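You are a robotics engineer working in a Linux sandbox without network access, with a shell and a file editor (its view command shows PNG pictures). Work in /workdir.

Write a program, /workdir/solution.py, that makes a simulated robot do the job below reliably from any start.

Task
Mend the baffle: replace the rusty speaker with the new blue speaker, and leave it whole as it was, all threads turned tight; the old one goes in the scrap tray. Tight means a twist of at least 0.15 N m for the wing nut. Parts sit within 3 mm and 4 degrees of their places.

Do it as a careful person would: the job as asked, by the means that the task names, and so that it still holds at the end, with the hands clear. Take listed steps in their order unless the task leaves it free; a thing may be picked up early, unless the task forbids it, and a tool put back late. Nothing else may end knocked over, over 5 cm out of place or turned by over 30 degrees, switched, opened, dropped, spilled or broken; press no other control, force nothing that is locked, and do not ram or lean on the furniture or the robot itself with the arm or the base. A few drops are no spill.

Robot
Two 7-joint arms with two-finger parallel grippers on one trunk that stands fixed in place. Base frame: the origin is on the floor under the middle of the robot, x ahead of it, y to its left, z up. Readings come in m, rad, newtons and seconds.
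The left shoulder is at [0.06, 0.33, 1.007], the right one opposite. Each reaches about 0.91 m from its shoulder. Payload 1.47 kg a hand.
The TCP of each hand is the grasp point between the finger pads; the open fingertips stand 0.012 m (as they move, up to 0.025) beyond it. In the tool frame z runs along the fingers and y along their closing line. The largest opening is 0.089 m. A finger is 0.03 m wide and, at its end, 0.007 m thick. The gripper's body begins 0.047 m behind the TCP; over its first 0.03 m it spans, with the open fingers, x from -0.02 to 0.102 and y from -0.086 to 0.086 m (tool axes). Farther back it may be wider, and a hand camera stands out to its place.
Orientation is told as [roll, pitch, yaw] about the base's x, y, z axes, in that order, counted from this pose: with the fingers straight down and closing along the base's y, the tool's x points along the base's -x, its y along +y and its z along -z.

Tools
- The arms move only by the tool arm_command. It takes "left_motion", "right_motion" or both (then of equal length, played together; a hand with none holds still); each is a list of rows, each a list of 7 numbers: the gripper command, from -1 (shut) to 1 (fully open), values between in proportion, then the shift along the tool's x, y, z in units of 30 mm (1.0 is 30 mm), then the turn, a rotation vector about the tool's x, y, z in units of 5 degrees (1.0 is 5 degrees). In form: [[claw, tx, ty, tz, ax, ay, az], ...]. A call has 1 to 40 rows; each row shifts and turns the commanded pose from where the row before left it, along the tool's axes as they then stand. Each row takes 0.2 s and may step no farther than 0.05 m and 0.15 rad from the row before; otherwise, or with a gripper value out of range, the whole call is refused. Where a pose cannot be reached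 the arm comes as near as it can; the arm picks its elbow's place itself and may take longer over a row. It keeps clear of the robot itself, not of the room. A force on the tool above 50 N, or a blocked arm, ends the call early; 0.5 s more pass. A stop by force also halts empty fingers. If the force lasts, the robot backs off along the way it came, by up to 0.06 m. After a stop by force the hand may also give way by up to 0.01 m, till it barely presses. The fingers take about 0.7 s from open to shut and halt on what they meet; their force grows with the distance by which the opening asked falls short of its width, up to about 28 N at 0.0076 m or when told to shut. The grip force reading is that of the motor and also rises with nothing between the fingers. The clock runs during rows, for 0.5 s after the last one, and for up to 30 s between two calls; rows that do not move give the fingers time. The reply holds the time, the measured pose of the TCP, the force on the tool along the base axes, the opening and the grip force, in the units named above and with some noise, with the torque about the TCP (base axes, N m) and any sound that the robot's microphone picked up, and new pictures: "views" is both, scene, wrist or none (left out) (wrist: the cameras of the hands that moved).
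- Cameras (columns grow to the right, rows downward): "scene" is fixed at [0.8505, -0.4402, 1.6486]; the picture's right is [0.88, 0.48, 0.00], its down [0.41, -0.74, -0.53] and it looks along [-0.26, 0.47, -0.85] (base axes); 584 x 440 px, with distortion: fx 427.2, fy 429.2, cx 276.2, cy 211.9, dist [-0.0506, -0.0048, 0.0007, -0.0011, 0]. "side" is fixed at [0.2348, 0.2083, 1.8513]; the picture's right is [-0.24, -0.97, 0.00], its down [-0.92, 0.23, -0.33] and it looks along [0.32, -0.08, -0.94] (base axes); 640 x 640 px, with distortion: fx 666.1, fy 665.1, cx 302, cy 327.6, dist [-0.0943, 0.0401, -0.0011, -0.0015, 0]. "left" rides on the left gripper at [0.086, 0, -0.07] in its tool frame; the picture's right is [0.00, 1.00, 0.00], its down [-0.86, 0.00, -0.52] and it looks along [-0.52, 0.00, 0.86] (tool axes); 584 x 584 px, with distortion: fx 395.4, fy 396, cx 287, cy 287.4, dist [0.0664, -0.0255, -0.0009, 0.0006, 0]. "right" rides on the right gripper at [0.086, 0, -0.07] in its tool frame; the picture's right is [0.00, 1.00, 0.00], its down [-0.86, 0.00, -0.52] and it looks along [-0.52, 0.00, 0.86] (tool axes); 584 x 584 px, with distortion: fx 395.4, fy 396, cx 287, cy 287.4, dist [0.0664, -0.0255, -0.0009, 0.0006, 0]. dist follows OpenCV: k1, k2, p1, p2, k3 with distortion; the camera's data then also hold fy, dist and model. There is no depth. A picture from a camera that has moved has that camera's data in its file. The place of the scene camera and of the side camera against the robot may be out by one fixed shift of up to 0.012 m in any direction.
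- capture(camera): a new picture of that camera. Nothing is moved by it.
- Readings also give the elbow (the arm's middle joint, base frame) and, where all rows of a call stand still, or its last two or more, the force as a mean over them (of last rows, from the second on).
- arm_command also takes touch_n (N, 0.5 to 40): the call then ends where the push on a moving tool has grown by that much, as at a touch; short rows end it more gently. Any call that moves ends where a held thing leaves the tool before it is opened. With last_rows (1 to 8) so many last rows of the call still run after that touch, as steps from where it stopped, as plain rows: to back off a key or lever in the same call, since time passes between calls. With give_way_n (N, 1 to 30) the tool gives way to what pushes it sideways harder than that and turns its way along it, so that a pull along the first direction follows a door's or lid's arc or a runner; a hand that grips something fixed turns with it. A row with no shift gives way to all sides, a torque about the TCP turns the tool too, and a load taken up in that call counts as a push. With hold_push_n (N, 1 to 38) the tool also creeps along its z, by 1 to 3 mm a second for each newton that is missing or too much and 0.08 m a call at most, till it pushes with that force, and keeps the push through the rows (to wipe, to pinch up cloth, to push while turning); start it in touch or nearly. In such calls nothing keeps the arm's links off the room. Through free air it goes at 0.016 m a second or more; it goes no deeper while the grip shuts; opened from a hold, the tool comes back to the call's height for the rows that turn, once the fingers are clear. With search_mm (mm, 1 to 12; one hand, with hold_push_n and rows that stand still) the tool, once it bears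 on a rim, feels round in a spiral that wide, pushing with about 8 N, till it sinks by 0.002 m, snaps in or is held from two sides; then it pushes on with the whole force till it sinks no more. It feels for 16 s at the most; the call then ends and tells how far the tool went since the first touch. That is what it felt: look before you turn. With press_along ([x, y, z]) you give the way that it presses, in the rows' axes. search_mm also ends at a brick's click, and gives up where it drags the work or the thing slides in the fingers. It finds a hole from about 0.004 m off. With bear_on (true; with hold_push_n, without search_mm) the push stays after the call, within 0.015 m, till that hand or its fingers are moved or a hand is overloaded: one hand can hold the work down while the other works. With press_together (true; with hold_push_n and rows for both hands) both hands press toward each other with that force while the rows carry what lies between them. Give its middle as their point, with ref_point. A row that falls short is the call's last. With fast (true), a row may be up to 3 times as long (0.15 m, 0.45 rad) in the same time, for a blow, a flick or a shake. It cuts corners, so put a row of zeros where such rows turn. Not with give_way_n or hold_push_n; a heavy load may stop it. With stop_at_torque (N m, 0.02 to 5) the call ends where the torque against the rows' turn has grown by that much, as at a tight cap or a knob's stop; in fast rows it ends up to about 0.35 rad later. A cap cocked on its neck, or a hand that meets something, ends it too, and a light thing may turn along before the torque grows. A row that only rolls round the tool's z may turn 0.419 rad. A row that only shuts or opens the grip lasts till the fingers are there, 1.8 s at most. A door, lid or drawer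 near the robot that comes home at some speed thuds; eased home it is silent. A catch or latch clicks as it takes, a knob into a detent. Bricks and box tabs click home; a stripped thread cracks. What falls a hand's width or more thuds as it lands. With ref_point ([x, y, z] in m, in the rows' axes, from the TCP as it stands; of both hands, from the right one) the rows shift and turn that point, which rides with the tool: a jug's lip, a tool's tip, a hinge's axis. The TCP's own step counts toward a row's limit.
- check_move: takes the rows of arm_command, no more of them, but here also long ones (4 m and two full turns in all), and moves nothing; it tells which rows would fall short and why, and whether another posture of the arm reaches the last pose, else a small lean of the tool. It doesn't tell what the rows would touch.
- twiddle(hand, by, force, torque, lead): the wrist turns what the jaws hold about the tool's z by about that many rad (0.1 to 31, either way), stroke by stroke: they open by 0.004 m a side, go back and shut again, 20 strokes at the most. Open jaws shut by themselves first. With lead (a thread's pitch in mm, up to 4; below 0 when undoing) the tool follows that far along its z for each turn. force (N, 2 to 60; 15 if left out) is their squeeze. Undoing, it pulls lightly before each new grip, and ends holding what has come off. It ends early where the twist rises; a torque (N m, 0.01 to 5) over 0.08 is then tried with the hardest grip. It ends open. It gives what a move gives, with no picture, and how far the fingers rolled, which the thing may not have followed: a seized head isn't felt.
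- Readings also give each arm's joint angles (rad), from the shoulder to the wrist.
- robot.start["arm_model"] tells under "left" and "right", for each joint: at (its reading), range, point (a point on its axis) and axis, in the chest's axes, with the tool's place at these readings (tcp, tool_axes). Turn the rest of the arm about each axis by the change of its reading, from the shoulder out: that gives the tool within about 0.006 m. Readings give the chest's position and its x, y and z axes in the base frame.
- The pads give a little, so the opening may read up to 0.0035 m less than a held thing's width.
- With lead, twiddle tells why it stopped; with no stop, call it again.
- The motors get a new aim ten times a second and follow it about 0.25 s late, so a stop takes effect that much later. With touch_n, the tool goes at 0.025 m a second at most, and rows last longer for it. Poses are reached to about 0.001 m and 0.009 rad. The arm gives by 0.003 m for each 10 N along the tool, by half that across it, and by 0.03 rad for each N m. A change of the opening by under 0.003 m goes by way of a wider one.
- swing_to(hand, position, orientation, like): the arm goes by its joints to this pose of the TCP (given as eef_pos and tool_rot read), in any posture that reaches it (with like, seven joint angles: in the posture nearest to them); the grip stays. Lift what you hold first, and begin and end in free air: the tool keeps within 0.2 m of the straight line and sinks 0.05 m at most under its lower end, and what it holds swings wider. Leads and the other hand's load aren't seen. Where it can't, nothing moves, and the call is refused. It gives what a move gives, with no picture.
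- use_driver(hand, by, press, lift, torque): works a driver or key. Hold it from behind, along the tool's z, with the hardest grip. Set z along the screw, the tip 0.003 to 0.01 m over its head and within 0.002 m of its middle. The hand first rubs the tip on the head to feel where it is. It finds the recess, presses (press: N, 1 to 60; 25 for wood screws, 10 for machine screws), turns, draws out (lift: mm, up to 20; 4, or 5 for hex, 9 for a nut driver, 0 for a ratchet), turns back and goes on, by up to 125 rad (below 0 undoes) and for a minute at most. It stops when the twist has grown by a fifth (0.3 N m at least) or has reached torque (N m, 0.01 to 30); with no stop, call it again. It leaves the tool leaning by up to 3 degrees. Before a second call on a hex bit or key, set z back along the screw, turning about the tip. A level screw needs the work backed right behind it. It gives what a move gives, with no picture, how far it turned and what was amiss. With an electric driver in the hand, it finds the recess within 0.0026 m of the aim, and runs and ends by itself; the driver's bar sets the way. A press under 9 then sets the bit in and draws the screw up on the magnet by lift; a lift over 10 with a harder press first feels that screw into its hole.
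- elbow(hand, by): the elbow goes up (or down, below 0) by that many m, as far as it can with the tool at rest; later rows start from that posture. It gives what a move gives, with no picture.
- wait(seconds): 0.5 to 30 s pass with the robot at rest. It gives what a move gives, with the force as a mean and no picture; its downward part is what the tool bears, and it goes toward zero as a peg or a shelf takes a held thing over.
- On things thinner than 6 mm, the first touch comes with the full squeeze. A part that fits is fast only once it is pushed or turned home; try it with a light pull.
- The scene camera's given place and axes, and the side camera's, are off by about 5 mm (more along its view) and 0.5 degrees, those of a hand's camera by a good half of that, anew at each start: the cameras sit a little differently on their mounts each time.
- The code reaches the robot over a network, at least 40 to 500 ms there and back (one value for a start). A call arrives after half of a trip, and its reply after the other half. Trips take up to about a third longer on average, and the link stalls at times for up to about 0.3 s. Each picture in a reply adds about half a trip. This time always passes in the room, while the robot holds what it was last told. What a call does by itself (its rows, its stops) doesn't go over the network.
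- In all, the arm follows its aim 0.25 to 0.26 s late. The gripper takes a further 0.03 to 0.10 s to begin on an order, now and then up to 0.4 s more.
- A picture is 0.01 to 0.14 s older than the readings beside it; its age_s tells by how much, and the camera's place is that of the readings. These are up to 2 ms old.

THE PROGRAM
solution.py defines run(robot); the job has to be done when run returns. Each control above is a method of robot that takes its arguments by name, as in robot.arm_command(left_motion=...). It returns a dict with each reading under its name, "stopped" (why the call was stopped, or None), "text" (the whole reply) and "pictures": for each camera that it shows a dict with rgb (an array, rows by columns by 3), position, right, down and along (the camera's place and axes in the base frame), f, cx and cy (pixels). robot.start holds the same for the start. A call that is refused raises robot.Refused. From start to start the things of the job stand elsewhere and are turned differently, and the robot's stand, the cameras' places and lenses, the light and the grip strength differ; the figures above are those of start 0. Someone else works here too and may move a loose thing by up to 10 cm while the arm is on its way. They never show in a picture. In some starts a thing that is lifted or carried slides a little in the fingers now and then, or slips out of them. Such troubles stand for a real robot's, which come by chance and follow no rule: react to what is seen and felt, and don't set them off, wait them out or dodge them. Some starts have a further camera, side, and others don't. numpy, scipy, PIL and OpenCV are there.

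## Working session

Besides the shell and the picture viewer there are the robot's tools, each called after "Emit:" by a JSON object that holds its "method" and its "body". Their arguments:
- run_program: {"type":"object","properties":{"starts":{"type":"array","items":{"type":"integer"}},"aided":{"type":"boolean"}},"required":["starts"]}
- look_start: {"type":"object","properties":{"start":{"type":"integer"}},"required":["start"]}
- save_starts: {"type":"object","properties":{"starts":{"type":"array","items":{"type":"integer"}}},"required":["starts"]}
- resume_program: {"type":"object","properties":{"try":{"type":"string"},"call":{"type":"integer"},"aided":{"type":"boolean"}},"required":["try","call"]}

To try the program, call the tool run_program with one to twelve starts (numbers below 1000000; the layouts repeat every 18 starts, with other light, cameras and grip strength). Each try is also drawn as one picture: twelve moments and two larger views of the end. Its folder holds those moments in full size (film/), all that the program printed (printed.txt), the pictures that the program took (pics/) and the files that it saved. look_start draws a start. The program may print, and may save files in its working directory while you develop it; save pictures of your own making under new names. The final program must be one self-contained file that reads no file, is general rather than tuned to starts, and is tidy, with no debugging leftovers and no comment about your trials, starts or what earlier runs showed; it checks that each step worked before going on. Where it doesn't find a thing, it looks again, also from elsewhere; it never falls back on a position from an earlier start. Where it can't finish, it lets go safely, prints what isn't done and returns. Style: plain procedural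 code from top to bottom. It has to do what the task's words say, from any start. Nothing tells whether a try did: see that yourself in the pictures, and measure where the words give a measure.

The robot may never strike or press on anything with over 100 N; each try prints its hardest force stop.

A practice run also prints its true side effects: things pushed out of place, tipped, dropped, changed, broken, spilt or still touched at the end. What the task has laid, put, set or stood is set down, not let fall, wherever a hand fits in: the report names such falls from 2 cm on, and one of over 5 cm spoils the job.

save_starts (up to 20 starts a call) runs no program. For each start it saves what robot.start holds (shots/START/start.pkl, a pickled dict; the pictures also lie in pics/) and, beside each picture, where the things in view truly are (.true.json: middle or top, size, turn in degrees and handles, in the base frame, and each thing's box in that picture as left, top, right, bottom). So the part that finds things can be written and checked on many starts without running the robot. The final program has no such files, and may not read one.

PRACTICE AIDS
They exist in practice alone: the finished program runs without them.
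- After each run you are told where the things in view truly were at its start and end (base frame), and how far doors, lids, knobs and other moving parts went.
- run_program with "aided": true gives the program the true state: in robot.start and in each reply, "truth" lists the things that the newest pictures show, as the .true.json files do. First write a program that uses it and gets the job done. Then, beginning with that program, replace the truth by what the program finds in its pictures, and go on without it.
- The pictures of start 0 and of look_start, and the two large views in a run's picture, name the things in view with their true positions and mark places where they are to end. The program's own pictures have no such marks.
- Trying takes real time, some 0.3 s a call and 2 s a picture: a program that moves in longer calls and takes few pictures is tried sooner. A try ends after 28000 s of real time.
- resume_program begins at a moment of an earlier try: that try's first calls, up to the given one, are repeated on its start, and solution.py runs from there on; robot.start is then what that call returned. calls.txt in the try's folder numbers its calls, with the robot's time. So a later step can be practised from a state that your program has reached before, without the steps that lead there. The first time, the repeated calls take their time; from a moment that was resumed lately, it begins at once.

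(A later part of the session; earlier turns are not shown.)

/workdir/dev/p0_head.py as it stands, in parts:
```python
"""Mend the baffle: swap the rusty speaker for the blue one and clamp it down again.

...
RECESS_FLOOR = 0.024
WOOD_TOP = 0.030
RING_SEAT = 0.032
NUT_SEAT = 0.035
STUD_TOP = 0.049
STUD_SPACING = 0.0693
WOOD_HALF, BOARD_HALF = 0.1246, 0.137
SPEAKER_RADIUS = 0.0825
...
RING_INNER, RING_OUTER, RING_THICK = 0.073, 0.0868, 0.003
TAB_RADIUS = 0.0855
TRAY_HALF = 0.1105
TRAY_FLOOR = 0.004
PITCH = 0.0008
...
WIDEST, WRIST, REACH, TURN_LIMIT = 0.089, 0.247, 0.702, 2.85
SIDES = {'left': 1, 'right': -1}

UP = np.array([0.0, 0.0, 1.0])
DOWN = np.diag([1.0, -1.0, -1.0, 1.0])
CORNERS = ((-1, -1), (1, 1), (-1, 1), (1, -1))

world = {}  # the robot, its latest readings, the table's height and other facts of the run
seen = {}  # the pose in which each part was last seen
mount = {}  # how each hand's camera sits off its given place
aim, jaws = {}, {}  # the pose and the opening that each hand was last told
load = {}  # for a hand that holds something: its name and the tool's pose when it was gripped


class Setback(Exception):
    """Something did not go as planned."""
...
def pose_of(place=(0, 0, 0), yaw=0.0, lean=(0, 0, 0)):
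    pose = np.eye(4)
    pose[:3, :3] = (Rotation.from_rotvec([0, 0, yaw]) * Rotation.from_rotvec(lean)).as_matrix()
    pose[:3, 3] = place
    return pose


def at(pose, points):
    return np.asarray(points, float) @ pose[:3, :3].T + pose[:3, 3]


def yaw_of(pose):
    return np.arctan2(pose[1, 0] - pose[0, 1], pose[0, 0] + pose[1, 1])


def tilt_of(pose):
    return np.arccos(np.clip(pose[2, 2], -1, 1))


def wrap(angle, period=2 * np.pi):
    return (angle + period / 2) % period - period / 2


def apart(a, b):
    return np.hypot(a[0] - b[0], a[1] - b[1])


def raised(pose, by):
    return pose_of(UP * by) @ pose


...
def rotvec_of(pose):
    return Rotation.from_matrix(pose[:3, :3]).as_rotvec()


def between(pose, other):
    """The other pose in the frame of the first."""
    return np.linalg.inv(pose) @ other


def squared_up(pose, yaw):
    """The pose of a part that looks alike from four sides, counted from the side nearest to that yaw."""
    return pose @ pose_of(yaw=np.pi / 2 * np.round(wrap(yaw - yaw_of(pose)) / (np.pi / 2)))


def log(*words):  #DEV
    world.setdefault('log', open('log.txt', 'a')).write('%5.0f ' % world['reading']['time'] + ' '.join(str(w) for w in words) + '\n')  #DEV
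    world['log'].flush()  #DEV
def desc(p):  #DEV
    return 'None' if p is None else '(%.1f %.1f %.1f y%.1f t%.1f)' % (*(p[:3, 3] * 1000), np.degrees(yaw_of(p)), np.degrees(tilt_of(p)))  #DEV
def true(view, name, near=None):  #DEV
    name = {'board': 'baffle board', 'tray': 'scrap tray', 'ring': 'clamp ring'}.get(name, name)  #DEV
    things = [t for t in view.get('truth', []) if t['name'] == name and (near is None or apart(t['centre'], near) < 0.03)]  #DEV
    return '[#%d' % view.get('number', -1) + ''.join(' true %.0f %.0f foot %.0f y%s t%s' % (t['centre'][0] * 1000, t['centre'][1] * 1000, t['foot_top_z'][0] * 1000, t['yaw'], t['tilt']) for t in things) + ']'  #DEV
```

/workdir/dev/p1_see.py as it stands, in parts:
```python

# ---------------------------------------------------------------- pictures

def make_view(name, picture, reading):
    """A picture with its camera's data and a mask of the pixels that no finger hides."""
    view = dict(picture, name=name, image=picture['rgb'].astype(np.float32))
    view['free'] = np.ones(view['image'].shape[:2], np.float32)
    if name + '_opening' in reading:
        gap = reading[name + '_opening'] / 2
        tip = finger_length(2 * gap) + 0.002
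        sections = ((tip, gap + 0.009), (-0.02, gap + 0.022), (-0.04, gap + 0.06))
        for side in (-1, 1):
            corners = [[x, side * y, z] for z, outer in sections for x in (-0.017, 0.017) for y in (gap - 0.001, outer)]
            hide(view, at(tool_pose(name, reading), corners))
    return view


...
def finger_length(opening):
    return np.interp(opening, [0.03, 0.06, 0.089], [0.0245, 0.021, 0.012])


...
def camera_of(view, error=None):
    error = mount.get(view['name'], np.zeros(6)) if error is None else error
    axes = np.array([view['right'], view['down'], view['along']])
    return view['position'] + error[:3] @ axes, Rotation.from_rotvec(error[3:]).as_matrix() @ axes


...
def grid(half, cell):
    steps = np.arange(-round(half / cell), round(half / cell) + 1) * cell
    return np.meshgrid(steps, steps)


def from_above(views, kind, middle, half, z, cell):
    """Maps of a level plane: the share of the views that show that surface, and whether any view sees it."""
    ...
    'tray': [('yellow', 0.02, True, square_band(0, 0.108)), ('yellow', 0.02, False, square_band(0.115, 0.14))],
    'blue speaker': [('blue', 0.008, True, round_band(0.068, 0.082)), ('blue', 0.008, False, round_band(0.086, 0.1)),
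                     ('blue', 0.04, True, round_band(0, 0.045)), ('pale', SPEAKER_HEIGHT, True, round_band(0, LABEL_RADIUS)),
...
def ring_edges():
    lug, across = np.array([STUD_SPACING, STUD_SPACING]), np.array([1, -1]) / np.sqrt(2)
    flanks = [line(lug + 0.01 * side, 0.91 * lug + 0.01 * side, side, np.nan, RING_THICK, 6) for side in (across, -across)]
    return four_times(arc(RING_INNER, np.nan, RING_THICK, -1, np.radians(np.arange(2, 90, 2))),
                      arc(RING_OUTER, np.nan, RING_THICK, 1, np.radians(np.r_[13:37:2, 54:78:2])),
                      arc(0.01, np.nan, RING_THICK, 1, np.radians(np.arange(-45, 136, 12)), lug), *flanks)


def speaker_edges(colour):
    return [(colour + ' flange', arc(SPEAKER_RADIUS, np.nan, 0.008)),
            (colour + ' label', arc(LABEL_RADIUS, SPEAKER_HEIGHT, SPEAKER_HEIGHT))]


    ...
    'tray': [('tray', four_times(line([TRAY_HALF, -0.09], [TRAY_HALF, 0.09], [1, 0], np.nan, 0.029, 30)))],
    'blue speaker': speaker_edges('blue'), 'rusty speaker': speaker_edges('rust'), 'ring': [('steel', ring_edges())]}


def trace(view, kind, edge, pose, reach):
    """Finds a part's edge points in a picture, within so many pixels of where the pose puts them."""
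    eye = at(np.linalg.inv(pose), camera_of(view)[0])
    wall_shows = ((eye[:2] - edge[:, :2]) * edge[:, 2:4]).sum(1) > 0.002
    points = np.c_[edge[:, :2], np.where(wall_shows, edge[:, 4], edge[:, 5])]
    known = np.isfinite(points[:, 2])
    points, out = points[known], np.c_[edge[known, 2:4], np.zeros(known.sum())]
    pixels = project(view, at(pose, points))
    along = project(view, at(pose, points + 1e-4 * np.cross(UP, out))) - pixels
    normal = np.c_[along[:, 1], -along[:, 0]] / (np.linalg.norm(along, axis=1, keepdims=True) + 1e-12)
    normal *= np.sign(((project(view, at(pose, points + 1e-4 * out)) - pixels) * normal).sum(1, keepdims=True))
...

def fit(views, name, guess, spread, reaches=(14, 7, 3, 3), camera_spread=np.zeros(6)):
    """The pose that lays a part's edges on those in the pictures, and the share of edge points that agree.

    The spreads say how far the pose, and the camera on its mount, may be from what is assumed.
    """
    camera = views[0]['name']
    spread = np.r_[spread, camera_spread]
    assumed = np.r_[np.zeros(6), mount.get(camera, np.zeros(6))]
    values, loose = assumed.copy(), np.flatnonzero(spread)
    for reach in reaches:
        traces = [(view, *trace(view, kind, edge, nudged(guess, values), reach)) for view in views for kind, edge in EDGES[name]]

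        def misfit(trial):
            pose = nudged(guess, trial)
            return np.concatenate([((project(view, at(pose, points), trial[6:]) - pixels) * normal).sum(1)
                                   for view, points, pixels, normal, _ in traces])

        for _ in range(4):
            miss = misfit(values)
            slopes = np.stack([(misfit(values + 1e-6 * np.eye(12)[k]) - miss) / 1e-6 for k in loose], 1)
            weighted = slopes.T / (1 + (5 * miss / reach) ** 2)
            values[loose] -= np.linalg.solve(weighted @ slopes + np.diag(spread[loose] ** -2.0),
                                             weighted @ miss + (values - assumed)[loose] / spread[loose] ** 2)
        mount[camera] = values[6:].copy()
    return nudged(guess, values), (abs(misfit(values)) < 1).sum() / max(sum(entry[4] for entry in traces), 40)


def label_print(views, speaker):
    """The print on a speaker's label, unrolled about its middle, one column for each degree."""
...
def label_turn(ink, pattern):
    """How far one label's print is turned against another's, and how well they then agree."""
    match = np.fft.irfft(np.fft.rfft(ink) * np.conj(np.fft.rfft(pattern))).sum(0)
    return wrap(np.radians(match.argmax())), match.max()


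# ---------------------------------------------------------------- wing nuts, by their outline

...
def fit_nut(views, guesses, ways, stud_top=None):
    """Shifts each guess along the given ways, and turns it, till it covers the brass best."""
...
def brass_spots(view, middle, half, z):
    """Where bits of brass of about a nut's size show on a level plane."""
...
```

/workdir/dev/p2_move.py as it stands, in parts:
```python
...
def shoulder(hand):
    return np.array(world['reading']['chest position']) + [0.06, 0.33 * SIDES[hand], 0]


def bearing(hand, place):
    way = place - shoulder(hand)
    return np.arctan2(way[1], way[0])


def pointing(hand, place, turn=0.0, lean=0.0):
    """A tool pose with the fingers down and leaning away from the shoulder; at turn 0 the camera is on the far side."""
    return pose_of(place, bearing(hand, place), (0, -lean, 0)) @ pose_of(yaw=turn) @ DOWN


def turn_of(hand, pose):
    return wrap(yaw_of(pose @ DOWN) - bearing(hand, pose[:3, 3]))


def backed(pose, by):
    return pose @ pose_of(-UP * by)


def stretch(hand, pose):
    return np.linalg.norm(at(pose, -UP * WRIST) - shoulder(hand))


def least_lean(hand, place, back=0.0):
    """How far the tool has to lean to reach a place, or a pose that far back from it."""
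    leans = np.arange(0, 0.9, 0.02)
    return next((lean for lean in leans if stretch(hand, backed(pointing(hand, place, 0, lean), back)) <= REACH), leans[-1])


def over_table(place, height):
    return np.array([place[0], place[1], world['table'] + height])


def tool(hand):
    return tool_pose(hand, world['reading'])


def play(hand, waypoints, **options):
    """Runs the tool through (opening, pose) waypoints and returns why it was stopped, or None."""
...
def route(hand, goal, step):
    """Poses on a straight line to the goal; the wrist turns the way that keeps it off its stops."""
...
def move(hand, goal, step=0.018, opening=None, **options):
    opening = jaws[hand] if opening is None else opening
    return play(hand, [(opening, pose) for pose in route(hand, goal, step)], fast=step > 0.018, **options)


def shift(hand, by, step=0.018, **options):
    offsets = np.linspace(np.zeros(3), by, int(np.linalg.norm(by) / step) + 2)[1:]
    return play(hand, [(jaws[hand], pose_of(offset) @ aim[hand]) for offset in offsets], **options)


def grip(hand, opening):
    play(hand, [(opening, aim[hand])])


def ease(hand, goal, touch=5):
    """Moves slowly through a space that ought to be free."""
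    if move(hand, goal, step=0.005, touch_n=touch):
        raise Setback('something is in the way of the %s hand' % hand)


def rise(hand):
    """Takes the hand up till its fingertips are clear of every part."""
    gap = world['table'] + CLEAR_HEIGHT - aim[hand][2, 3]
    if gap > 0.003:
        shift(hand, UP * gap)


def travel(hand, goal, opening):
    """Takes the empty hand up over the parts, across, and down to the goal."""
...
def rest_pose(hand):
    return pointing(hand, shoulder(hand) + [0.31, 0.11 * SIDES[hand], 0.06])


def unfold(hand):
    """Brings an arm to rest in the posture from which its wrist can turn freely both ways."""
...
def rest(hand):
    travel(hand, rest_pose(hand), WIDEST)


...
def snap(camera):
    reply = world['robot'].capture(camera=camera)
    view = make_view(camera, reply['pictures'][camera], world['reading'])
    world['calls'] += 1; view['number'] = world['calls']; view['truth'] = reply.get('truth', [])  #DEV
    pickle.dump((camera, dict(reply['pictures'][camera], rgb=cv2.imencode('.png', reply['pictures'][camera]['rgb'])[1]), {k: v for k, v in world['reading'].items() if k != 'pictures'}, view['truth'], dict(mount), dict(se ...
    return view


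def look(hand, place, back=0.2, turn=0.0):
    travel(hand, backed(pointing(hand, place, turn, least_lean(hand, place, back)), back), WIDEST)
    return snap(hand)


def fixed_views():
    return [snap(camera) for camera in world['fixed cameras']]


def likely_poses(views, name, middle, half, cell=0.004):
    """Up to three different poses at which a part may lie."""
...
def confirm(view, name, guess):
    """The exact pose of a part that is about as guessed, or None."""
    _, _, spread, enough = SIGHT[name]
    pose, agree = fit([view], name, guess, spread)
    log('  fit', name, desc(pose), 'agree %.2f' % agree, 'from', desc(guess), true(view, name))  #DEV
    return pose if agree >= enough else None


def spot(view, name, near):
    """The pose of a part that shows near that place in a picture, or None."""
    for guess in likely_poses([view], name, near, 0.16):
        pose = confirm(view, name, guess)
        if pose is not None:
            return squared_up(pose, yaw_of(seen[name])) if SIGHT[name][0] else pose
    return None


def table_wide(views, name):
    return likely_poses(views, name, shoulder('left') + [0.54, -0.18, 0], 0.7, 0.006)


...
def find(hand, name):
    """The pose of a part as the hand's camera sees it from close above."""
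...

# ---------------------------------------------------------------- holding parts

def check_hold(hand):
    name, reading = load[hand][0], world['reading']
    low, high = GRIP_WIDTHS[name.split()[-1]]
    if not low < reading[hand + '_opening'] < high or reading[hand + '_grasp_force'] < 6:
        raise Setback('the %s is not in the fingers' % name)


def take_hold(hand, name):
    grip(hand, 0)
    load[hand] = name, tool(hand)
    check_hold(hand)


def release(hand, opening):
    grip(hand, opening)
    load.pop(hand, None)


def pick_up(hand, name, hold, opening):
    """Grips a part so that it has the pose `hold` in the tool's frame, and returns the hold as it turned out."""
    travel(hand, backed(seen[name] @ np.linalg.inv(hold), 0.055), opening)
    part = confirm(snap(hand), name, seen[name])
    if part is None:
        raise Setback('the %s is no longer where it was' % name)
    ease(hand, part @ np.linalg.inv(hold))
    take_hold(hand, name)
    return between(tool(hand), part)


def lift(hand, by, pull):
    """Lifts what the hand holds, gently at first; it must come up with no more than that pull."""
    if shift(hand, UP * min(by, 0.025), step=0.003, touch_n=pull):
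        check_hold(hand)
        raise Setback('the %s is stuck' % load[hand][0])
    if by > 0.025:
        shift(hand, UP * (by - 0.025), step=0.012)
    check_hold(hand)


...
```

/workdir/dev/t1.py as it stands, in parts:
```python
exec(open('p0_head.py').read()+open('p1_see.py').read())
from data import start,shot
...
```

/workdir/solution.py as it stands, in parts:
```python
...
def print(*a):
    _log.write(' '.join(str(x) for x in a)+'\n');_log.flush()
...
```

```bash
cd /workdir/dev; python - <<'E'
s=open('p1_see.py').read()
s=s.replace("""view = dict(picture, name=name, image=picture['rgb'].astype(np.float32))""","""view = dict(picture, name=name, image=picture['rgb'].astype(np.float32), error=mount.get(name, np.zeros(6)))""")
s=s.replace("""error = mount.get(view['name'], np.zeros(6)) if error is None else error""","""error = view['error'] if error is None else error""")
s=s.replace('''def fit(views, name, guess, spread, reaches=(14, 7, 3, 3), camera_spread=np.zeros(6)):
    """The pose that lays a part's edges on those in the pictures, and the share of edge points that agree.

    The spreads say how far the pose, and the camera on its mount, may be from what is assumed.
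    """
    camera = views[0]['name']
    spread = np.r_[spread, camera_spread]
    assumed = np.r_[np.zeros(6), mount.get(camera, np.zeros(6))]
    values, loose = assumed.copy(), np.flatnonzero(spread)
    for reach in reaches:
''','''def fit(views, name, guess, spread, reaches=(14, 7, 3, 3)):
    """The pose that lays a part's edges on those in the pictures, and the share of edge points that agree.

    The spread says how far the pose may be from the guess. A camera's place on its mount is fitted too till it is known.
    """
    camera = views[0]['name']
    spread = np.r_[spread, np.zeros(6) if camera in mount else MOUNT_SPREAD]
    assumed = np.r_[np.zeros(6), mount.get(camera, np.zeros(6))]
    values, loose = assumed.copy(), np.flatnonzero(spread)
    for reach in reaches:
        for view in views:
            view['error'] = values[6:]
''')
s=s.replace('''        mount[camera] = values[6:].copy()
''','')
s=s.replace('''    'blue speaker': speaker_edges('blue'), 'rusty speaker': speaker_edges('rust'), 'ring': [('steel', ring_edges())]}
''','''    'blue speaker': speaker_edges('blue'), 'rusty speaker': speaker_edges('rust'), 'ring': [('steel', ring_edges())]}

# How far a shift along x, y, z and a turn about them may go in a fit.
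FLAT = [0.02, 0.02, 0, 0, 0, 0.1]
ROUND = [0.02, 0.02, 0.01, 0.1, 0.1, 0]
FREE = [0.02, 0.02, 0.01, 0.1, 0.1, 0.1]
MOUNT_SPREAD = [0.003] * 3 + [0.005] * 3
# For each part: the turn after which it looks the same, the heights at which it may lie, its spread, the agreement needed.
SIGHT = {'board': (np.pi / 2, [0], FLAT, 0.55), 'tray': (np.pi / 2, [0], FLAT, 0.45),
         'blue speaker': (None, [0, 0.012, 0.024, 0.036], ROUND, 0.65),
         'rusty speaker': (None, [0, 0.012, 0.024, 0.036], ROUND, 0.58),
         'ring': (np.pi / 2, [0, 0.016, 0.032, 0.048], FREE, 0.6)}
''')
open('p1_see.py','w').write(s)

s=open('p0_head.py').read()
s=s.replace('''SIDES = {'left': 1, 'right': -1}
''','''SIDES = {'left': 1, 'right': -1}

# Heights over the table: of the TCP of an empty hand, and of the underside of each thing, on their way.
CLEAR_HEIGHT = 0.145
CARRY_HEIGHTS = {'board': 0.0, 'speaker': 0.06, 'ring': 0.125, 'nut': 0.055}
# Heights of the TCP over the underside of a part for each grip, and the openings that mean it is held.
MAGNET_GRIP, TAB_GRIP, HUB_GRIP, WING_GRIP = 0.075, 0.031, 0.026, 0.033
GRIP_WIDTHS = {'board': (0.046, 0.058), 'speaker': (0.046, 0.058), 'ring': (0.0015, 0.008), 'nut': (0.0095, 0.0135)}
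# Openings: loosely on a nut's wings, clear of its hub or of a tab, clear of turning wings.
SLOT, NARROW, WING_CLEAR = 0.008, 0.022, 0.036
STROKE = np.pi / 2 + 0.15
SNUG, TIGHT = 0.12, 0.28
PARKING = np.array([0.047, 0.104])
''')
s=s.replace('''NUT_SEAT = 0.035
''','''NUT_SEAT, NUT_FREE = 0.035, 0.040
''')
s=s.replace("""load = {}  # for a hand that holds something: its name and the tool's pose when it was gripped""","""load = {}  # what a hand holds: its name, its pose in the tool's frame, the tool's pose when it was gripped""")
s=s.replace("world.setdefault('log', open('log.txt', 'a')).write(","world['log'] = world.get('log') or open('log.txt', 'w'); world['log'].write(")
open('p0_head.py','w').write(s)

s=open('p2_move.py').read()
s=s[:s.index('# ---------------------------------------------------------------- holding parts')]
s=s.replace('''def look(hand, place, back=0.2, turn=0.0):
''','''def look(hand, place, back=0.2, turn=0.0):
    """A picture from that far above a place, with the other arm out of the way."""
    for other in SIDES:
        if other != hand and apart(aim[other][:3, 3], rest_pose(other)[:3, 3]) > 0.02:
            rest(other)
''')
s=s.replace('''    pose, agree = fit([view], name, guess, spread)
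    log('  fit', name, desc(pose), 'agree %.2f' % agree, 'from', desc(guess), true(view, name))  #DEV
    return pose if agree >= enough else None
''','''    for reaches in ((14, 7, 3, 3), (40, 25, 14, 7, 3, 3)):
        pose, agree = fit([view], name, guess, spread, reaches)
        log('  fit', name, desc(pose), 'agree %.2f' % agree, 'from', desc(guess), true(view, name))  #DEV
        if agree >= enough:
            return pose
    return None
''')
s=s.replace('''    for guess in likely_poses([view], name, near, 0.16):
''','''    last = [seen[name]] if apart(seen[name][:3, 3], near) < 0.01 else []
    for guess in last + likely_poses([view], name, near, 0.16):
''')
s+='''# ---------------------------------------------------------------- holding parts

def kind_of(name):
    return name.split()[-1]


def held(hand):
    return tool(hand) @ load[hand]['hold']


def tool_for(hand, goal):
    """The pose of the tool that puts what it holds at the goal."""
    return goal @ np.linalg.inv(load[hand]['hold'])


def check_hold(hand):
    name, reading = load[hand]['name'], world['reading']
    low, high = GRIP_WIDTHS[kind_of(name)]
    if not low < reading[hand + '_opening'] < high or reading[hand + '_grasp_force'] < 6:
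        raise Setback('the %s is not in the fingers' % name)


def take_hold(hand, name, part):
    grip(hand, 0)
    load[hand] = {'name': name, 'hold': between(tool(hand), part), 'origin': tool(hand)}
    check_hold(hand)


def release(hand, opening):
    seen[load[hand]['name']] = held(hand)
    del load[hand]
    grip(hand, opening)


def pick_up(hand, name, grasp, opening):
    """Grips a part with the tool at that pose, which follows the part if a last look shows it a little elsewhere."""
    travel(hand, backed(grasp, 0.055), opening)
    part = confirm(snap(hand), name, seen[name])
    if part is None:
        raise Setback('the %s is no longer where it was' % name)
    ease(hand, part @ between(seen[name], grasp))
    take_hold(hand, name, part)


def carry_height(hand):
    return world['table'] + CARRY_HEIGHTS[kind_of(load[hand]['name'])]


def lift(hand, pull):
    """Lifts what the hand holds clear of the other parts, gently at first; it must come up with no more than that pull."""
    gap = max(carry_height(hand) - held(hand)[2, 3], 0.012)
    stuck = shift(hand, UP * min(gap, 0.025), step=0.002, touch_n=pull)
    check_hold(hand)
    if stuck:
        raise Setback('the %s is stuck' % load[hand]['name'])
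    if gap > 0.027:
        shift(hand, UP * (gap - 0.025), step=0.012)
        check_hold(hand)


def measure_hold(hand):
    """Looks at the part in the hand, which may have slid in the fingers, and returns its pose."""
    world['view'] = snap(hand)
    part = confirm(world['view'], load[hand]['name'], held(hand))
    if part is None:
        raise Setback('the %s has shifted in the fingers' % load[hand]['name'])
    log('  hold changed by', (between(held(hand), part)[:3, 3] * 1000).round(1), np.degrees(rotvec_of(between(held(hand), part))).round(1))  #DEV
    load[hand]['hold'] = between(tool(hand), part)
    return part


def carry(hand, goal):
    """Takes the lifted part over the goal."""
    stopped = move(hand, tool_for(hand, raised(goal, carry_height(hand) - goal[2, 3])))
    check_hold(hand)
    if stopped:
        raise Setback('the %s met something on its way' % load[hand]['name'])


def lower(hand, goal, touch, gap=0.008):
    """Lowers the part in the hand till it bears, the last gap slowly, and returns how far above the goal it then is."""
    if not move(hand, tool_for(hand, raised(goal, gap)), step=0.004, touch_n=touch):
        shift(hand, -UP * (gap + 0.006), step=0.0012, touch_n=touch)
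    check_hold(hand)
    return held(hand)[2, 3] - goal[2, 3]


def feel_in(hand, goal, push, width):
    """Feels round for the opening that the part has just missed, and returns how far above the goal it then is."""
    play(hand, [(0, aim[hand])] * 3, hold_push_n=push, search_mm=width, press_along=(-UP @ aim[hand][:3, :3]).tolist())
    check_hold(hand)
    return held(hand)[2, 3] - goal[2, 3]


def back_off(hand):
    """Frees a hand after a setback; what it still holds goes back where it came from."""
    if hand in load and world['reading'][hand + '_opening'] > 0.0012:
        origin = load[hand]['origin']
        if apart(origin[:3, 3], aim[hand][:3, 3]) > 0.01:
            shift(hand, UP * max(carry_height(hand) - held(hand)[2, 3], 0), step=0.005, touch_n=15)
            move(hand, raised(origin, max(aim[hand][2, 3] - origin[2, 3], 0)))
        if aim[hand][2, 3] > origin[2, 3] + 0.001:
            move(hand, raised(origin, -0.004), step=0.003, touch_n=4)
    if hand in load:
        release(hand, min(world['reading'][hand + '_opening'] + 0.018, WIDEST))
    rise(hand)
'''
open('p2_move.py','w').write(s)
E
cat > p3_job.py <<'E'


# ---------------------------------------------------------------- getting ready
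# Each step looks first. It returns True when it finds its work done; else it works on it and is called again.

def on_board(height, offset=(0, 0), yaw=0.0):
    return seen['board'] @ pose_of([*offset, height], yaw)


def survey():
    start = world['robot'].start
    for hand in SIDES:
        unfold(hand)
    views = [make_view(name, picture, start) for name, picture in start['pictures'].items()] + fixed_views()
    for name in ('board', 'tray', 'blue speaker'):
        seen[name] = table_wide(views, name)[0]
        log('survey', name, desc(seen[name]), true(views[-1], name))  #DEV
    find('left', 'blue speaker')
    world['home'] = find('left', 'board')
    return True


def outline(pose, half, corners):
    angles = np.arange(0, 2 * np.pi, np.pi / 24)
    points = np.c_[np.cos(angles), np.sin(angles), 0 * angles]
    return at(pose, half * (points / abs(points).max(1, keepdims=True) if corners else points))


def working_place(board):
    """The nearest place for the board where the upright hand reaches every nut, clear of the tray and the new speaker."""
    x, y = grid(0.11, 0.005)
    shifts = np.stack([x, y, 0 * x], -1).reshape(-1, 1, 3)
    wrists = at(board, [[*np.multiply(corner, offset), 0.07 + WRIST] for corner in CORNERS for offset in (STUD_SPACING, PARKING)])
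    short = np.linalg.norm(wrists + shifts - shoulder('left'), axis=2).max(1) - REACH + 0.014
    others = np.r_[outline(seen['blue speaker'], SPEAKER_RADIUS, False), outline(seen['tray'], TRAY_HALF, True)]
    beyond = abs(at(np.linalg.inv(board), others - shifts)[..., :2]) - BOARD_HALF
    gap = np.linalg.norm(np.maximum(beyond, 0), axis=2).min(1)
    cost = np.linalg.norm(shifts[:, 0], axis=1) + 10 * np.maximum(short, 0) + 5 * np.maximum(0.02 - gap, 0)
    return pose_of(shifts[cost.argmin(), 0]) @ board


def magnet_grasp(hand, speaker, goal, turn=0.0):
    """The tool's pose on a speaker's magnet, leaning as much as it takes to reach the goal too."""
    tops = [over_table(pose[:3, 3], CARRY_HEIGHTS['speaker'] + MAGNET_GRIP) for pose in (speaker, goal)]
    lean = max(least_lean(hand, top) for top in tops) / np.cos(turn)
    heading = bearing(hand, speaker[:3, 3]) + turn - yaw_of(speaker)
    return speaker @ pose_of(UP * (MAGNET_GRIP + 0.01 * lean), heading, (0, -lean, 0)) @ DOWN


def slide_board(goal):
    """Slides the board by the magnet of the speaker that is clamped in it."""
    pick_up('left', 'board', magnet_grasp('left', on_board(RECESS_FLOOR), goal), WIDEST)
    move('left', tool_for('left', goal), step=0.004, touch_n=20)
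    release('left', WIDEST)
    seen['board'] = pose_of(over_table(seen['board'][:3, 3], 0), yaw_of(seen['board']))


def bring_board_in_reach():
    board = find('left', 'board')
    goal = working_place(board)
    log('working place', desc(goal))  #DEV
    if apart(goal[:3, 3], board[:3, 3]) < 0.008:
        return True
    slide_board(goal)
    return False


def calibrate():
    """Measures the table's height by touch, the left camera's place on its mount, and how the old label lies."""
    middle = on_board(WOOD_TOP)[:3, 3]
    views = []
    for back, turns in ((0.19, (-2.3, -0.8, 0.8, 2.3)), (0.13, (2.3, 0.8, -0.8, -2.3))):
        for turn, aside in zip(turns, (0.04, -0.04, 0.04, -0.04)):
            views.append(look('left', at(pointing('left', middle, turn), [-0.025, aside, 0]), back, turn))
    board, agree = fit(views, 'board', seen['board'], np.add(FLAT, [0, 0, 0.01, 0, 0, 0]), (25, 14, 7, 3))
    log('calibrate', desc(board), agree, true(views[0], 'board'))  #DEV
    if agree < 0.7:
        find('left', 'board')
        return False
    seen['board'] = board
    travel('left', raised(parking(CORNERS[0]), finger_length(0) + 0.012) @ DOWN, 0)
    if not shift('left', -UP * 0.024, step=0.001, touch_n=2):
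        raise Setback('the board is not under the fingers')
    table = tool('left')[2, 3] - finger_length(0) - WOOD_TOP
    if abs(table - board[2, 3]) > 0.009:
        raise Setback('the fingers met something other than the board')
    world['table'] = table
    seen['board'], agree = fit(views, 'board', raised(board, table - board[2, 3]), FLAT)
    mount['left'] = views[0]['error']
    seen['rusty speaker'], _ = fit(views, 'rusty speaker', on_board(RECESS_FLOOR), [0.002, 0.002, 0, 0, 0, 0], (3, 3))
    seen['ring'] = on_board(RING_SEAT)
    world['label'] = label_print(views[4:], seen['rusty speaker'])
    log('calibrated', desc(seen['board']), agree, (mount['left'] * 1000).round(1), desc(seen['rusty speaker']))  #DEV
    return True


# ---------------------------------------------------------------- wing nuts

def stud_of(corner):
    return on_board(STUD_TOP, np.multiply(corner, STUD_SPACING))[:3, 3]


def parking(corner):
    """Where the nut of that corner waits on the board, with its x pointing outward."""
    return on_board(WOOD_TOP, PARKING * corner, corner[1] * np.pi / 2)


def wings_toward(nut, heading):
    """A nut's pose, counted from the wing that points nearer to that heading."""
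    return pose_of(nut[:3, 3], heading + wrap(yaw_of(nut) - heading, np.pi))


def close_view(place, heading):
    travel('left', pose_of(over_table(place, 0.09), heading) @ DOWN, WING_CLEAR)
    return snap('left')


def nut_on(corner):
    """The pose of the nut on that corner's stud, or None."""
    stud = stud_of(corner)
    view = close_view(stud, bearing('left', stud))
    nut, overlap = fit_nut([view], [pose_of(stud - UP * 0.011, yaw) for yaw in np.arange(6) * np.pi / 6], [UP], stud)
    log('  nut on', corner, desc(nut), 'overlap %.2f' % overlap, true(view, 'wing nut', stud))  #DEV
    if overlap < 0.25:
        return None
    return pose_of(over_table(stud, np.clip(nut[2, 3] + 0.001 - world['table'], NUT_SEAT, NUT_FREE)), yaw_of(nut))


def nut_at(place):
    """The pose of a nut that stands upright near that pose, or None."""
    view = close_view(place[:3, 3], yaw_of(place))
    spots = brass_spots(view, place[:3, 3], 0.03, place[2, 3] + 0.007)
    if not spots:
        log('  no nut at', desc(place), true(view, 'wing nut'))  #DEV
        return None
    guesses = [pose_of(spot - UP * 0.007, yaw) for spot in spots for yaw in np.arange(6) * np.pi / 6]
    nut, overlap = fit_nut([view], guesses, np.eye(3)[:2])
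    log('  nut at', desc(nut), 'overlap %.2f' % overlap, true(view, 'wing nut', place[:3, 3]))  #DEV
    return wings_toward(nut, yaw_of(place)) if overlap > 0.6 else None


def work_nut(nut, way, strokes, torque):
    """Turns a nut by half turns (way 1 undoes it) with its wings loose between the fingers.

    Returns its new pose and the number of strokes after which the twist reached that torque, or None.
    """
    place, facing = nut[:3, 3] + UP * WING_GRIP, bearing('left', nut[:3, 3])
    travel('left', pose_of(place, yaw_of(wings_toward(nut, facing))) @ DOWN, WING_CLEAR)
    for stroke in range(1, strokes + 1):
        if stroke == 1:
            grip('left', SLOT)
        else:
            back = route('left', pointing('left', place, -way * STROKE), 0.052)
            play('left', [(WING_CLEAR, pose) for pose in [aim['left'], *back, back[-1]]] + [(SLOT, back[-1])], fast=True)
        place[2] = world['table'] + WING_GRIP + np.clip(place[2] + way * PITCH / 2 - WING_GRIP - world['table'], NUT_SEAT, NUT_FREE)
        for _ in range(3):
            stopped = move('left', pointing('left', place, way * STROKE), 0.052, SLOT, stop_at_torque=torque)
            if stopped is None or 'torque' in stopped:
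                break
        nut = pose_of(place - UP * WING_GRIP, yaw_of(tool('left') @ DOWN) - way * 0.2)
        if stopped:
            break
    grip('left', WING_CLEAR)
    if stopped and 'torque' not in stopped:
        raise Setback('a wing nut cannot be turned')
    return nut, stroke if stopped else None


def grip_nut(nut):
    """Grips a nut by its hub, with the camera over the wing that its x points to."""
    grasp = raised(nut, HUB_GRIP) @ DOWN
    travel('left', raised(grasp, WING_GRIP - HUB_GRIP + 0.002), WING_CLEAR)
    grip('left', NARROW)
    move('left', grasp, step=0.002, touch_n=4)
    take_hold('left', 'wing nut', nut)
    load['left']['hold'][1, 3] = 0


def remove_nut(corner):
    find('left', 'board')
    nut = nut_on(corner)
    if nut is None:
        return nut_at(parking(corner)) is not None
    nut, jammed = work_nut(nut, 1, round((world['table'] + NUT_FREE - nut[2, 3]) / (PITCH / 2)) + 3, 0.7)
    if jammed:
        raise Setback('a wing nut does not come loose')
    grip_nut(wings_toward(pose_of(over_table(nut[:3, 3], NUT_FREE), yaw_of(nut)), yaw_of(parking(corner))))
    lift('left', 5)
    carry('left', parking(corner))
    lower('left', parking(corner), 2)
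    release('left', NARROW)
    return nut_at(parking(corner)) is not None


def put_nut_on(corner):
    nut = nut_at(parking(corner))
    if nut is None:
        raise Setback('a wing nut is not where it was put')
    goal = pose_of(over_table(stud_of(corner), NUT_FREE), yaw_of(nut))
    grip_nut(nut)
    lift('left', 5)
    carry('left', goal)
    gap = lower('left', goal, 2.5, 0.011)
    if gap > 0.002:
        gap = feel_in('left', goal, 5, 3)
    log('  nut gap %.1f' % (gap * 1000))  #DEV
    if abs(gap) > 0.002:
        raise Setback('a wing nut does not go on its stud')
    release('left', WING_CLEAR)


def screw_nut_on(corner, torque):
    find('left', 'board')
    nut = nut_on(corner)
    if nut is None:
        put_nut_on(corner)
        nut = nut_on(corner)
    if nut is None:
        return False
    nut, strokes = work_nut(nut, -1, 18, torque)
    log('  strokes', strokes)  #DEV
    return strokes is not None and nut_on(corner) is not None


# ---------------------------------------------------------------- the ring

def tab_grasp(ring):
    return ring @ pose_of([-TAB_RADIUS, 0, TAB_GRIP], np.pi / 2) @ DOWN


def free_place():
    """A bare place on the table, within reach, on which the ring can wait."""
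    blue = find('left', 'blue speaker')
    middle, half, cell = shoulder('left') + [0.55, 0.1, 0], 0.45, 0.005
    views = [world['view'], look('left', over_table(blue[:3, 3] + [-0.03, 0.2, 0], 0), 0.3)] + fixed_views()
    bare = np.max([weight * np.prod(from_above([view], kind, middle, half, world['table'], cell), 0)
                   for view in views for kind, weight in (('mat', 1.0), ('blue', 0.9))], 0)
    x, y = grid(half, cell)
    points = np.stack([x + middle[0], y + middle[1], np.full_like(x, world['table'])], -1)
    from_blue = np.linalg.norm(points - blue[:3, 3], axis=2) - SPEAKER_RADIUS
    from_board = abs(at(np.linalg.inv(seen['board']), points)[..., :2]).max(2) - BOARD_HALF
    cost = np.where(np.minimum(from_blue, from_board) < 0.012, 10, 1 - bare).astype(np.float32)
    u, v = grid(0.125, cell)
    choices = []
    for yaw in np.arange(-0.3, 1.2, 0.1):
        along, across = u * np.cos(yaw) + v * np.sin(yaw), v * np.cos(yaw) - u * np.sin(yaw)
        lugs = np.hypot(abs(along) - STUD_SPACING, abs(across) - STUD_SPACING) < 0.02
        footprint = (lugs | (np.hypot(u, v) < RING_OUTER + 0.01)).astype(np.float32)
        total = cv2.filter2D(cost, -1, footprint / footprint.sum(), borderType=cv2.BORDER_REPLICATE)
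        wrists = points + at(tab_grasp(pose_of(UP * CARRY_HEIGHTS['ring'], yaw)), -UP * WRIST) - shoulder('left')
        total += 10 * np.maximum(np.linalg.norm(wrists, axis=2) - REACH + 0.005, 0) + 0.03 * from_board
        total += 0.02 * abs(yaw - np.arctan2(wrists[..., 1], wrists[..., 0]))
        best = np.unravel_index(total.argmin(), total.shape)
        choices.append((total[best], pose_of(points[best], yaw)))
    total, place = min(choices, key=lambda choice: choice[0])
    log('free place', desc(place), total)  #DEV
    cv2.imwrite('free.png', cv2.circle(np.clip(255 - cost * 200, 0, 255).astype(np.uint8), tuple(int(c) for c in (place[:2, 3] - middle[:2] + half) / cell), 18, 100))  #DEV
    if total > 0.3:
        raise Setback('there is no free place for the ring')
    return place


def remove_ring():
    ring = find('left', 'ring')
    if ring[2, 3] < world['table'] + 0.005 and tilt_of(ring) < 0.05:
        return True
    goal = free_place()
    pick_up('left', 'ring', tab_grasp(ring), NARROW)
    lift('left', 9)
    measure_hold('left')
    carry('left', goal)
    measure_hold('left')
    if lower('left', goal, 3) > 0.005:
        raise Setback('the ring does not reach the table')
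    release('left', NARROW)
    return False


def sits(part, goal):
    miss = between(goal, part)
    return np.linalg.norm(miss[:3, 3]) < 0.0025 and np.linalg.norm(rotvec_of(miss)) < np.radians(2.5)


def fit_ring():
    find('left', 'board')
    ring = find('left', 'ring')
    goal = on_board(RING_SEAT)
    if sits(ring, squared_up(goal, yaw_of(ring))):
        return True
    pick_up('left', 'ring', tab_grasp(ring), NARROW)
    lift('left', 9)
    measure_hold('left')
    carry('left', goal)
    measure_hold('left')
    over_studs = STUD_TOP - RING_SEAT + 0.004
    for _ in range(5):
        move('left', tool_for('left', raised(goal, over_studs + 0.004)), step=0.005, touch_n=6)
        check_hold('left')
        measure_hold('left')
        gap = lower('left', goal, 3, over_studs)
        if gap > 0.003:
            gap = feel_in('left', goal, 4, 3)
        ring = measure_hold('left')
        log('  ring gap %.1f' % (gap * 1000), desc(between(goal, ring)))  #DEV
        if ring[2, 3] - goal[2, 3] < 0.004 and tilt_of(ring) < 0.05:
            release('left', NARROW)
            return False
    raise Setback('the ring does not go on its studs')


# ---------------------------------------------------------------- the speakers

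def scrap_old_speaker():
    name = 'rusty speaker'
    leans = {hand: max(least_lean(hand, over_table(seen[thing][:3, 3], 0.135)) for thing in (name, 'tray')) for hand in SIDES}
    hand = 'left' if leans['left'] <= max(leans['right'], 0.3) else 'right'
    if hand not in mount:
        board = find('left', 'board')
        view = look(hand, board[:3, 3])
        if fit([view], 'board', board, np.zeros(6), (25, 14, 7, 3))[1] > 0.7:
            mount[hand] = view['error']
        log('right camera', mount.get(hand))  #DEV
    tray = find(hand, 'tray')
    speaker = find(hand, name)
    offset = between(tray, speaker)[:3, 3]
    if max(abs(offset[:2])) < 0.03 and offset[2] < TRAY_FLOOR + 0.005:
        return True
    pick_up(hand, name, magnet_grasp(hand, speaker, tray), WIDEST)
    lift(hand, 14)
    yaw = yaw_of(measure_hold(hand)) - turn_of(hand, aim[hand]) + bearing(hand, tray[:3, 3]) - bearing(hand, speaker[:3, 3])
    goal = pose_of(over_table(tray[:3, 3], TRAY_FLOOR), yaw)
    carry(hand, goal)
    measure_hold(hand)
    if lower(hand, goal, 3.5) > 0.005:
        raise Setback('the rusty speaker does not reach the floor of the tray')
    release(hand, WIDEST)
    return False


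def with_label(speaker):
    """A speaker's pose, turned so that its label lies in it as the old label lay on the board."""
    turn, match = label_turn(label_print([world['view']], speaker), world['label'])
    log('  label %.1f match %.2f' % (np.degrees(turn), match))  #DEV
    return speaker @ pose_of(yaw=turn) if match > 0.5 else speaker


def fit_new_speaker():
    name = 'blue speaker'
    find('left', 'board')
    speaker = seen[name] = with_label(find('left', name))
    goal = on_board(RECESS_FLOOR)
    if sits(speaker, goal):
        return True
    twist = wrap(yaw_of(goal) - yaw_of(speaker) - bearing('left', goal[:3, 3]) + bearing('left', speaker[:3, 3]))
    grasp = magnet_grasp('left', speaker, goal, np.clip(twist, -2.7, 2.7) - twist)
    while stretch('left', raised(goal, 0.036) @ between(speaker, grasp)) > REACH and abs(twist) > 0.1:
        goal, twist = goal @ pose_of(yaw=-0.2 * twist), 0.8 * twist
    pick_up('left', name, grasp, WIDEST)
    lift('left', 14)
    measure_hold('left')
    carry('left', goal)
    load['left']['hold'] = between(tool('left'), with_label(measure_hold('left')))
    gap = lower('left', goal, 3)
    if gap > 0.003:
        gap = feel_in('left', goal, 6, 4)
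    log('  speaker gap %.1f' % (gap * 1000))  #DEV
    if gap > 0.003:
        raise Setback('the blue speaker does not go into the recess')
    release('left', WIDEST)
    return False


# ---------------------------------------------------------------- the job

def put_board_back():
    board, home = find('left', 'board'), world['home']
    if apart(board[:3, 3], home[:3, 3]) < 0.003 and abs(wrap(yaw_of(board) - yaw_of(home))) < 0.03:
        return True
    slide_board(pose_of(over_table(home[:3, 3], 0), yaw_of(home)))
    return False


def finish(step, arguments):
    """Calls a step till it finds its work done, and says whether it came to that."""
    for _ in range(7):
        log('=====', step.__name__, arguments)  #DEV
        try:
            if step(*arguments):
                return True
        except (Setback, world['robot'].Refused) as setback:
            print('Setback:', setback)
            log('SETBACK', setback)  #DEV
            for hand in SIDES:
                back_off(hand)
    return False


def run(robot):
    world.update(robot=robot, reading=robot.start, table=0.74)
    world['fixed cameras'] = [name for name in robot.start['pictures'] if name not in SIDES]
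    for hand in SIDES:
        aim[hand], jaws[hand] = tool(hand), WIDEST
    steps = [('find the parts', survey), ('bring the board within reach', bring_board_in_reach), ('measure the board', calibrate),
             *[('take the wing nuts off', remove_nut, corner) for corner in CORNERS],
             ('take the ring off', remove_ring), ('scrap the rusty speaker', scrap_old_speaker),
             ('fit the blue speaker', fit_new_speaker), ('put the ring on', fit_ring),
             *[('put the wing nuts on', screw_nut_on, corner, SNUG) for corner in CORNERS],
             *[('tighten the wing nuts', screw_nut_on, corner, TIGHT) for corner in CORNERS],
             ('put the board back', put_board_back)]
    while steps and finish(steps[0][1], steps[0][2:]):
        del steps[0]
    for hand in SIDES:
        back_off(hand)
        move(hand, rest_pose(hand), 0.04, WIDEST)
    print('Not done: ' + '; '.join(dict.fromkeys(step[0] for step in steps)) if steps else 'The baffle is mended.')
E
cat > ../build.py <<'E'
import sys
s=''.join(open('/workdir/dev/'+f).read() for f in ('p0_head.py','p1_see.py','p2_move.py','p3_job.py'))
if 'final' in sys.argv:
    import re
    s=''.join(l for l in s.splitlines(True) if '#DEV' not in l)
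    s=re.sub(r'\n{4,}','\n\n\n',s)
for a in sys.argv[1:]:
    if a.endswith('.py'): s+='\n'+open(a).read()
compile(s,'solution.py','exec')
open('/workdir/solution.py','w').write(s);print(len(s.splitlines()),'lines')
E
cd ..; python build.py
```

```text
1193 lines
```

Emit:
{"method": "run_program", "body": {"starts": [0,3,10,1], "aided": true}}

```text
start 0: the program ran to its end; ended at 1218 s after 600 calls; force stops 0; side effects: none; picture: runs/009_start0/film.png
truly, at the start (base frame, m): baffle board middle [0.621, 0.197, 0.764], turned -103.0 degrees; blue speaker middle [0.645, 0.507, 0.78], turned -34.0 degrees; clamp ring middle [0.621, 0.197, 0.783], turned -103.0 degrees; wing nut middle [0.674, 0.114, 0.782], turned -103.0 degrees; wing nut middle [0.704, 0.249, 0.782], turned -103.0 degrees; wing nut middle [0.569, 0.28, 0.782], turned -103.0 degrees; wing nut middle [0.538, 0.145, 0.782], turned -103.0 degrees; rusty speaker middle [0.621, 0.197, 0.804], turned -103.0 degrees; scrap top [0.625, -0.173, 0.744], turned -64.0 degrees; scrap tray middle [0.625, -0.173, 0.755], turned -64.0 degrees
truly, at the end (base frame, m): baffle board middle [0.62, 0.197, 0.764], turned -103.0 degrees; blue speaker middle [0.621, 0.197, 0.805], turned -103.0 degrees; clamp ring middle [0.619, 0.196, 0.788], turned -103.0 degrees; wing nut middle [0.643, 0.085, 0.777], turned 76.0 degrees; wing nut middle [0.686, 0.286, 0.777], turned -96.0 degrees; wing nut middle [0.596, 0.307, 0.777], turned 80.0 degrees; wing nut middle [0.537, 0.145, 0.781], turned -177.0 degrees; rusty speaker middle [0.625, -0.172, 0.784], turned -131.0 degrees; scrap top [0.625, -0.173, 0.744], turned -64.0 degrees
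Setback: the wing nut is stuck
Setback: something is in the way of the left hand
Setback: a wing nut does not go on its stud
Setback: a wing nut does not go on its stud
Setback: a wing nut does not go on its stud
Setback: a wing nut does not go on its stud
Setback: a wing nut does not go on its stud
Setback: a wing nut does not go on its stud
Setback: a wing nut does not go on its stud
Not done: put the wing nuts on; tighten the wing nuts; put the board back

start 3: the program ran to its end; ended at 1294 s after 599 calls; force stops 0; side effects: none; picture: runs/009_start3/film.png
truly, at the start (base frame, m): baffle board middle [0.724, 0.149, 0.764], turned -81.0 degrees; blue speaker middle [0.756, 0.475, 0.78], turned 87.0 degrees; clamp ring middle [0.724, 0.149, 0.783], turned -81.0 degrees; wing nut middle [0.803, 0.092, 0.782], turned -81.0 degrees; wing nut middle [0.781, 0.229, 0.782], turned -81.0 degrees; wing nut middle [0.644, 0.206, 0.782], turned -81.0 degrees; wing nut middle [0.666, 0.069, 0.782], turned -81.0 degrees; rusty speaker middle [0.724, 0.149, 0.804], turned -81.0 degrees; scrap top [0.754, -0.172, 0.744], turned -86.0 degrees; scrap tray middle [0.754, -0.172, 0.755], turned -86.0 degrees
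truly, at the end (base frame, m): baffle board middle [0.638, 0.18, 0.764], turned -79.0 degrees; blue speaker middle [0.638, 0.181, 0.805], turned -80.0 degrees; clamp ring middle [0.637, 0.179, 0.788], turned -79.0 degrees; wing nut middle [0.703, 0.087, 0.777], turned 99.0 degrees; wing nut middle [0.665, 0.289, 0.777], turned 100.0 degrees; wing nut middle [0.571, 0.272, 0.777], turned 107.0 degrees; wing nut middle [0.583, 0.098, 0.781], turned -154.0 degrees; rusty speaker middle [0.755, -0.171, 0.784], turned -105.0 degrees; scrap top [0.754, -0.172, 0.744], turned -86.0 degrees
Setback: the wing nut is stuck
Setback: a wing nut does not go on its stud
Setback: a wing nut does not go on its stud
Setback: a wing nut does not go on its stud
Setback: a wing nut does not go on its stud
Setback: a wing nut does not go on its stud
Setback: a wing nut does not go on its stud
Setback: a wing nut does not go on its stud
Not done: put the wing nuts on; tighten the wing nuts; put the board back

start 10: the program ran to its end; ended at 1138 s after 571 calls; force stops 0; side effects: none; picture: runs/009_start10/film.png
truly, at the start (base frame, m): baffle board middle [0.513, 0.144, 0.764], turned -96.0 degrees; blue speaker middle [0.554, 0.472, 0.78], turned -66.0 degrees; clamp ring middle [0.513, 0.144, 0.783], turned -96.0 degrees; wing nut middle [0.574, 0.067, 0.782], turned -96.0 degrees; wing nut middle [0.589, 0.205, 0.782], turned -96.0 degrees; wing nut middle [0.451, 0.22, 0.782], turned -96.0 degrees; wing nut middle [0.436, 0.082, 0.782], turned -96.0 degrees; rusty speaker middle [0.513, 0.144, 0.804], turned -96.0 degrees; scrap top [0.54, -0.194, 0.744], turned -74.0 degrees; scrap tray middle [0.54, -0.194, 0.755], turned -74.0 degrees
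truly, at the end (base frame, m): baffle board middle [0.511, 0.144, 0.764], turned -96.0 degrees; blue speaker middle [0.512, 0.145, 0.805], turned -95.0 degrees; clamp ring middle [0.511, 0.143, 0.788], turned -96.0 degrees; wing nut middle [0.547, 0.036, 0.777], turned 89.0 degrees; wing nut middle [0.567, 0.243, 0.777], turned -91.0 degrees; wing nut middle [0.476, 0.253, 0.777], turned 83.0 degrees; wing nut middle [0.435, 0.082, 0.781], turned 10.0 degrees; rusty speaker middle [0.541, -0.193, 0.784], turned -122.0 degrees; scrap top [0.54, -0.194, 0.744], turned -74.0 degrees; scrap tray middle [0.54, -0.194, 0.755], turned -74.0 degrees
Setback: the blue speaker is no longer where it was
Setback: a wing nut does not go on its stud
Setback: a wing nut does not go on its stud
Setback: a wing nut does not go on its stud
Setback: a wing nut does not go on its stud
Setback: a wing nut does not go on its stud
Setback: a wing nut does not go on its stud
Setback: a wing nut does not go on its stud
Not done: put the wing nuts on; tighten the wing nuts; put the board back

start 1: the program ran to its end; ended at 1479 s after 611 calls; force stops 0; side effects: none; picture: runs/009_start1/film.png
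truly, at the start (base frame, m): baffle board middle [0.694, 0.059, 0.764], turned -92.0 degrees; blue speaker middle [0.637, 0.339, 0.78], turned -88.0 degrees; clamp ring middle [0.694, 0.059, 0.783], turned -92.0 degrees; wing nut middle [0.761, -0.013, 0.782], turned -92.0 degrees; wing nut middle [0.766, 0.125, 0.782], turned -92.0 degrees; wing nut middle [0.628, 0.131, 0.782], turned -92.0 degrees; wing nut middle [0.622, -0.008, 0.782], turned -92.0 degrees; rusty speaker middle [0.694, 0.059, 0.804], turned -92.0 degrees; scrap top [0.659, -0.285, 0.744], turned -91.0 degrees; scrap tray middle [0.659, -0.285, 0.755], turned -91.0 degrees
truly, at the end (base frame, m): baffle board middle [0.605, 0.092, 0.764], turned -92.0 degrees; blue speaker middle [0.606, 0.093, 0.805], turned -92.0 degrees; clamp ring middle [0.604, 0.091, 0.788], turned -92.0 degrees; wing nut middle [0.649, -0.013, 0.777], turned 94.0 degrees; wing nut middle [0.656, 0.194, 0.777], turned 87.0 degrees; wing nut middle [0.56, 0.197, 0.777], turned 90.0 degrees; wing nut middle [0.533, 0.025, 0.781], turned 17.0 degrees; rusty speaker middle [0.661, -0.285, 0.784], turned -124.0 degrees; scrap top [0.659, -0.285, 0.744], turned -91.0 degrees
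Setback: the wing nut is stuck
Setback: something is in the way of the left hand
Setback: a wing nut does not go on its stud
Setback: a wing nut does not go on its stud
Setback: a wing nut does not go on its stud
Setback: a wing nut does not go on its stud
Setback: a wing nut does not go on its stud
Setback: a wing nut does not go on its stud
Setback: a wing nut does not go on its stud
Not done: put the wing nuts on; tighten the wing nuts; put the board back
```

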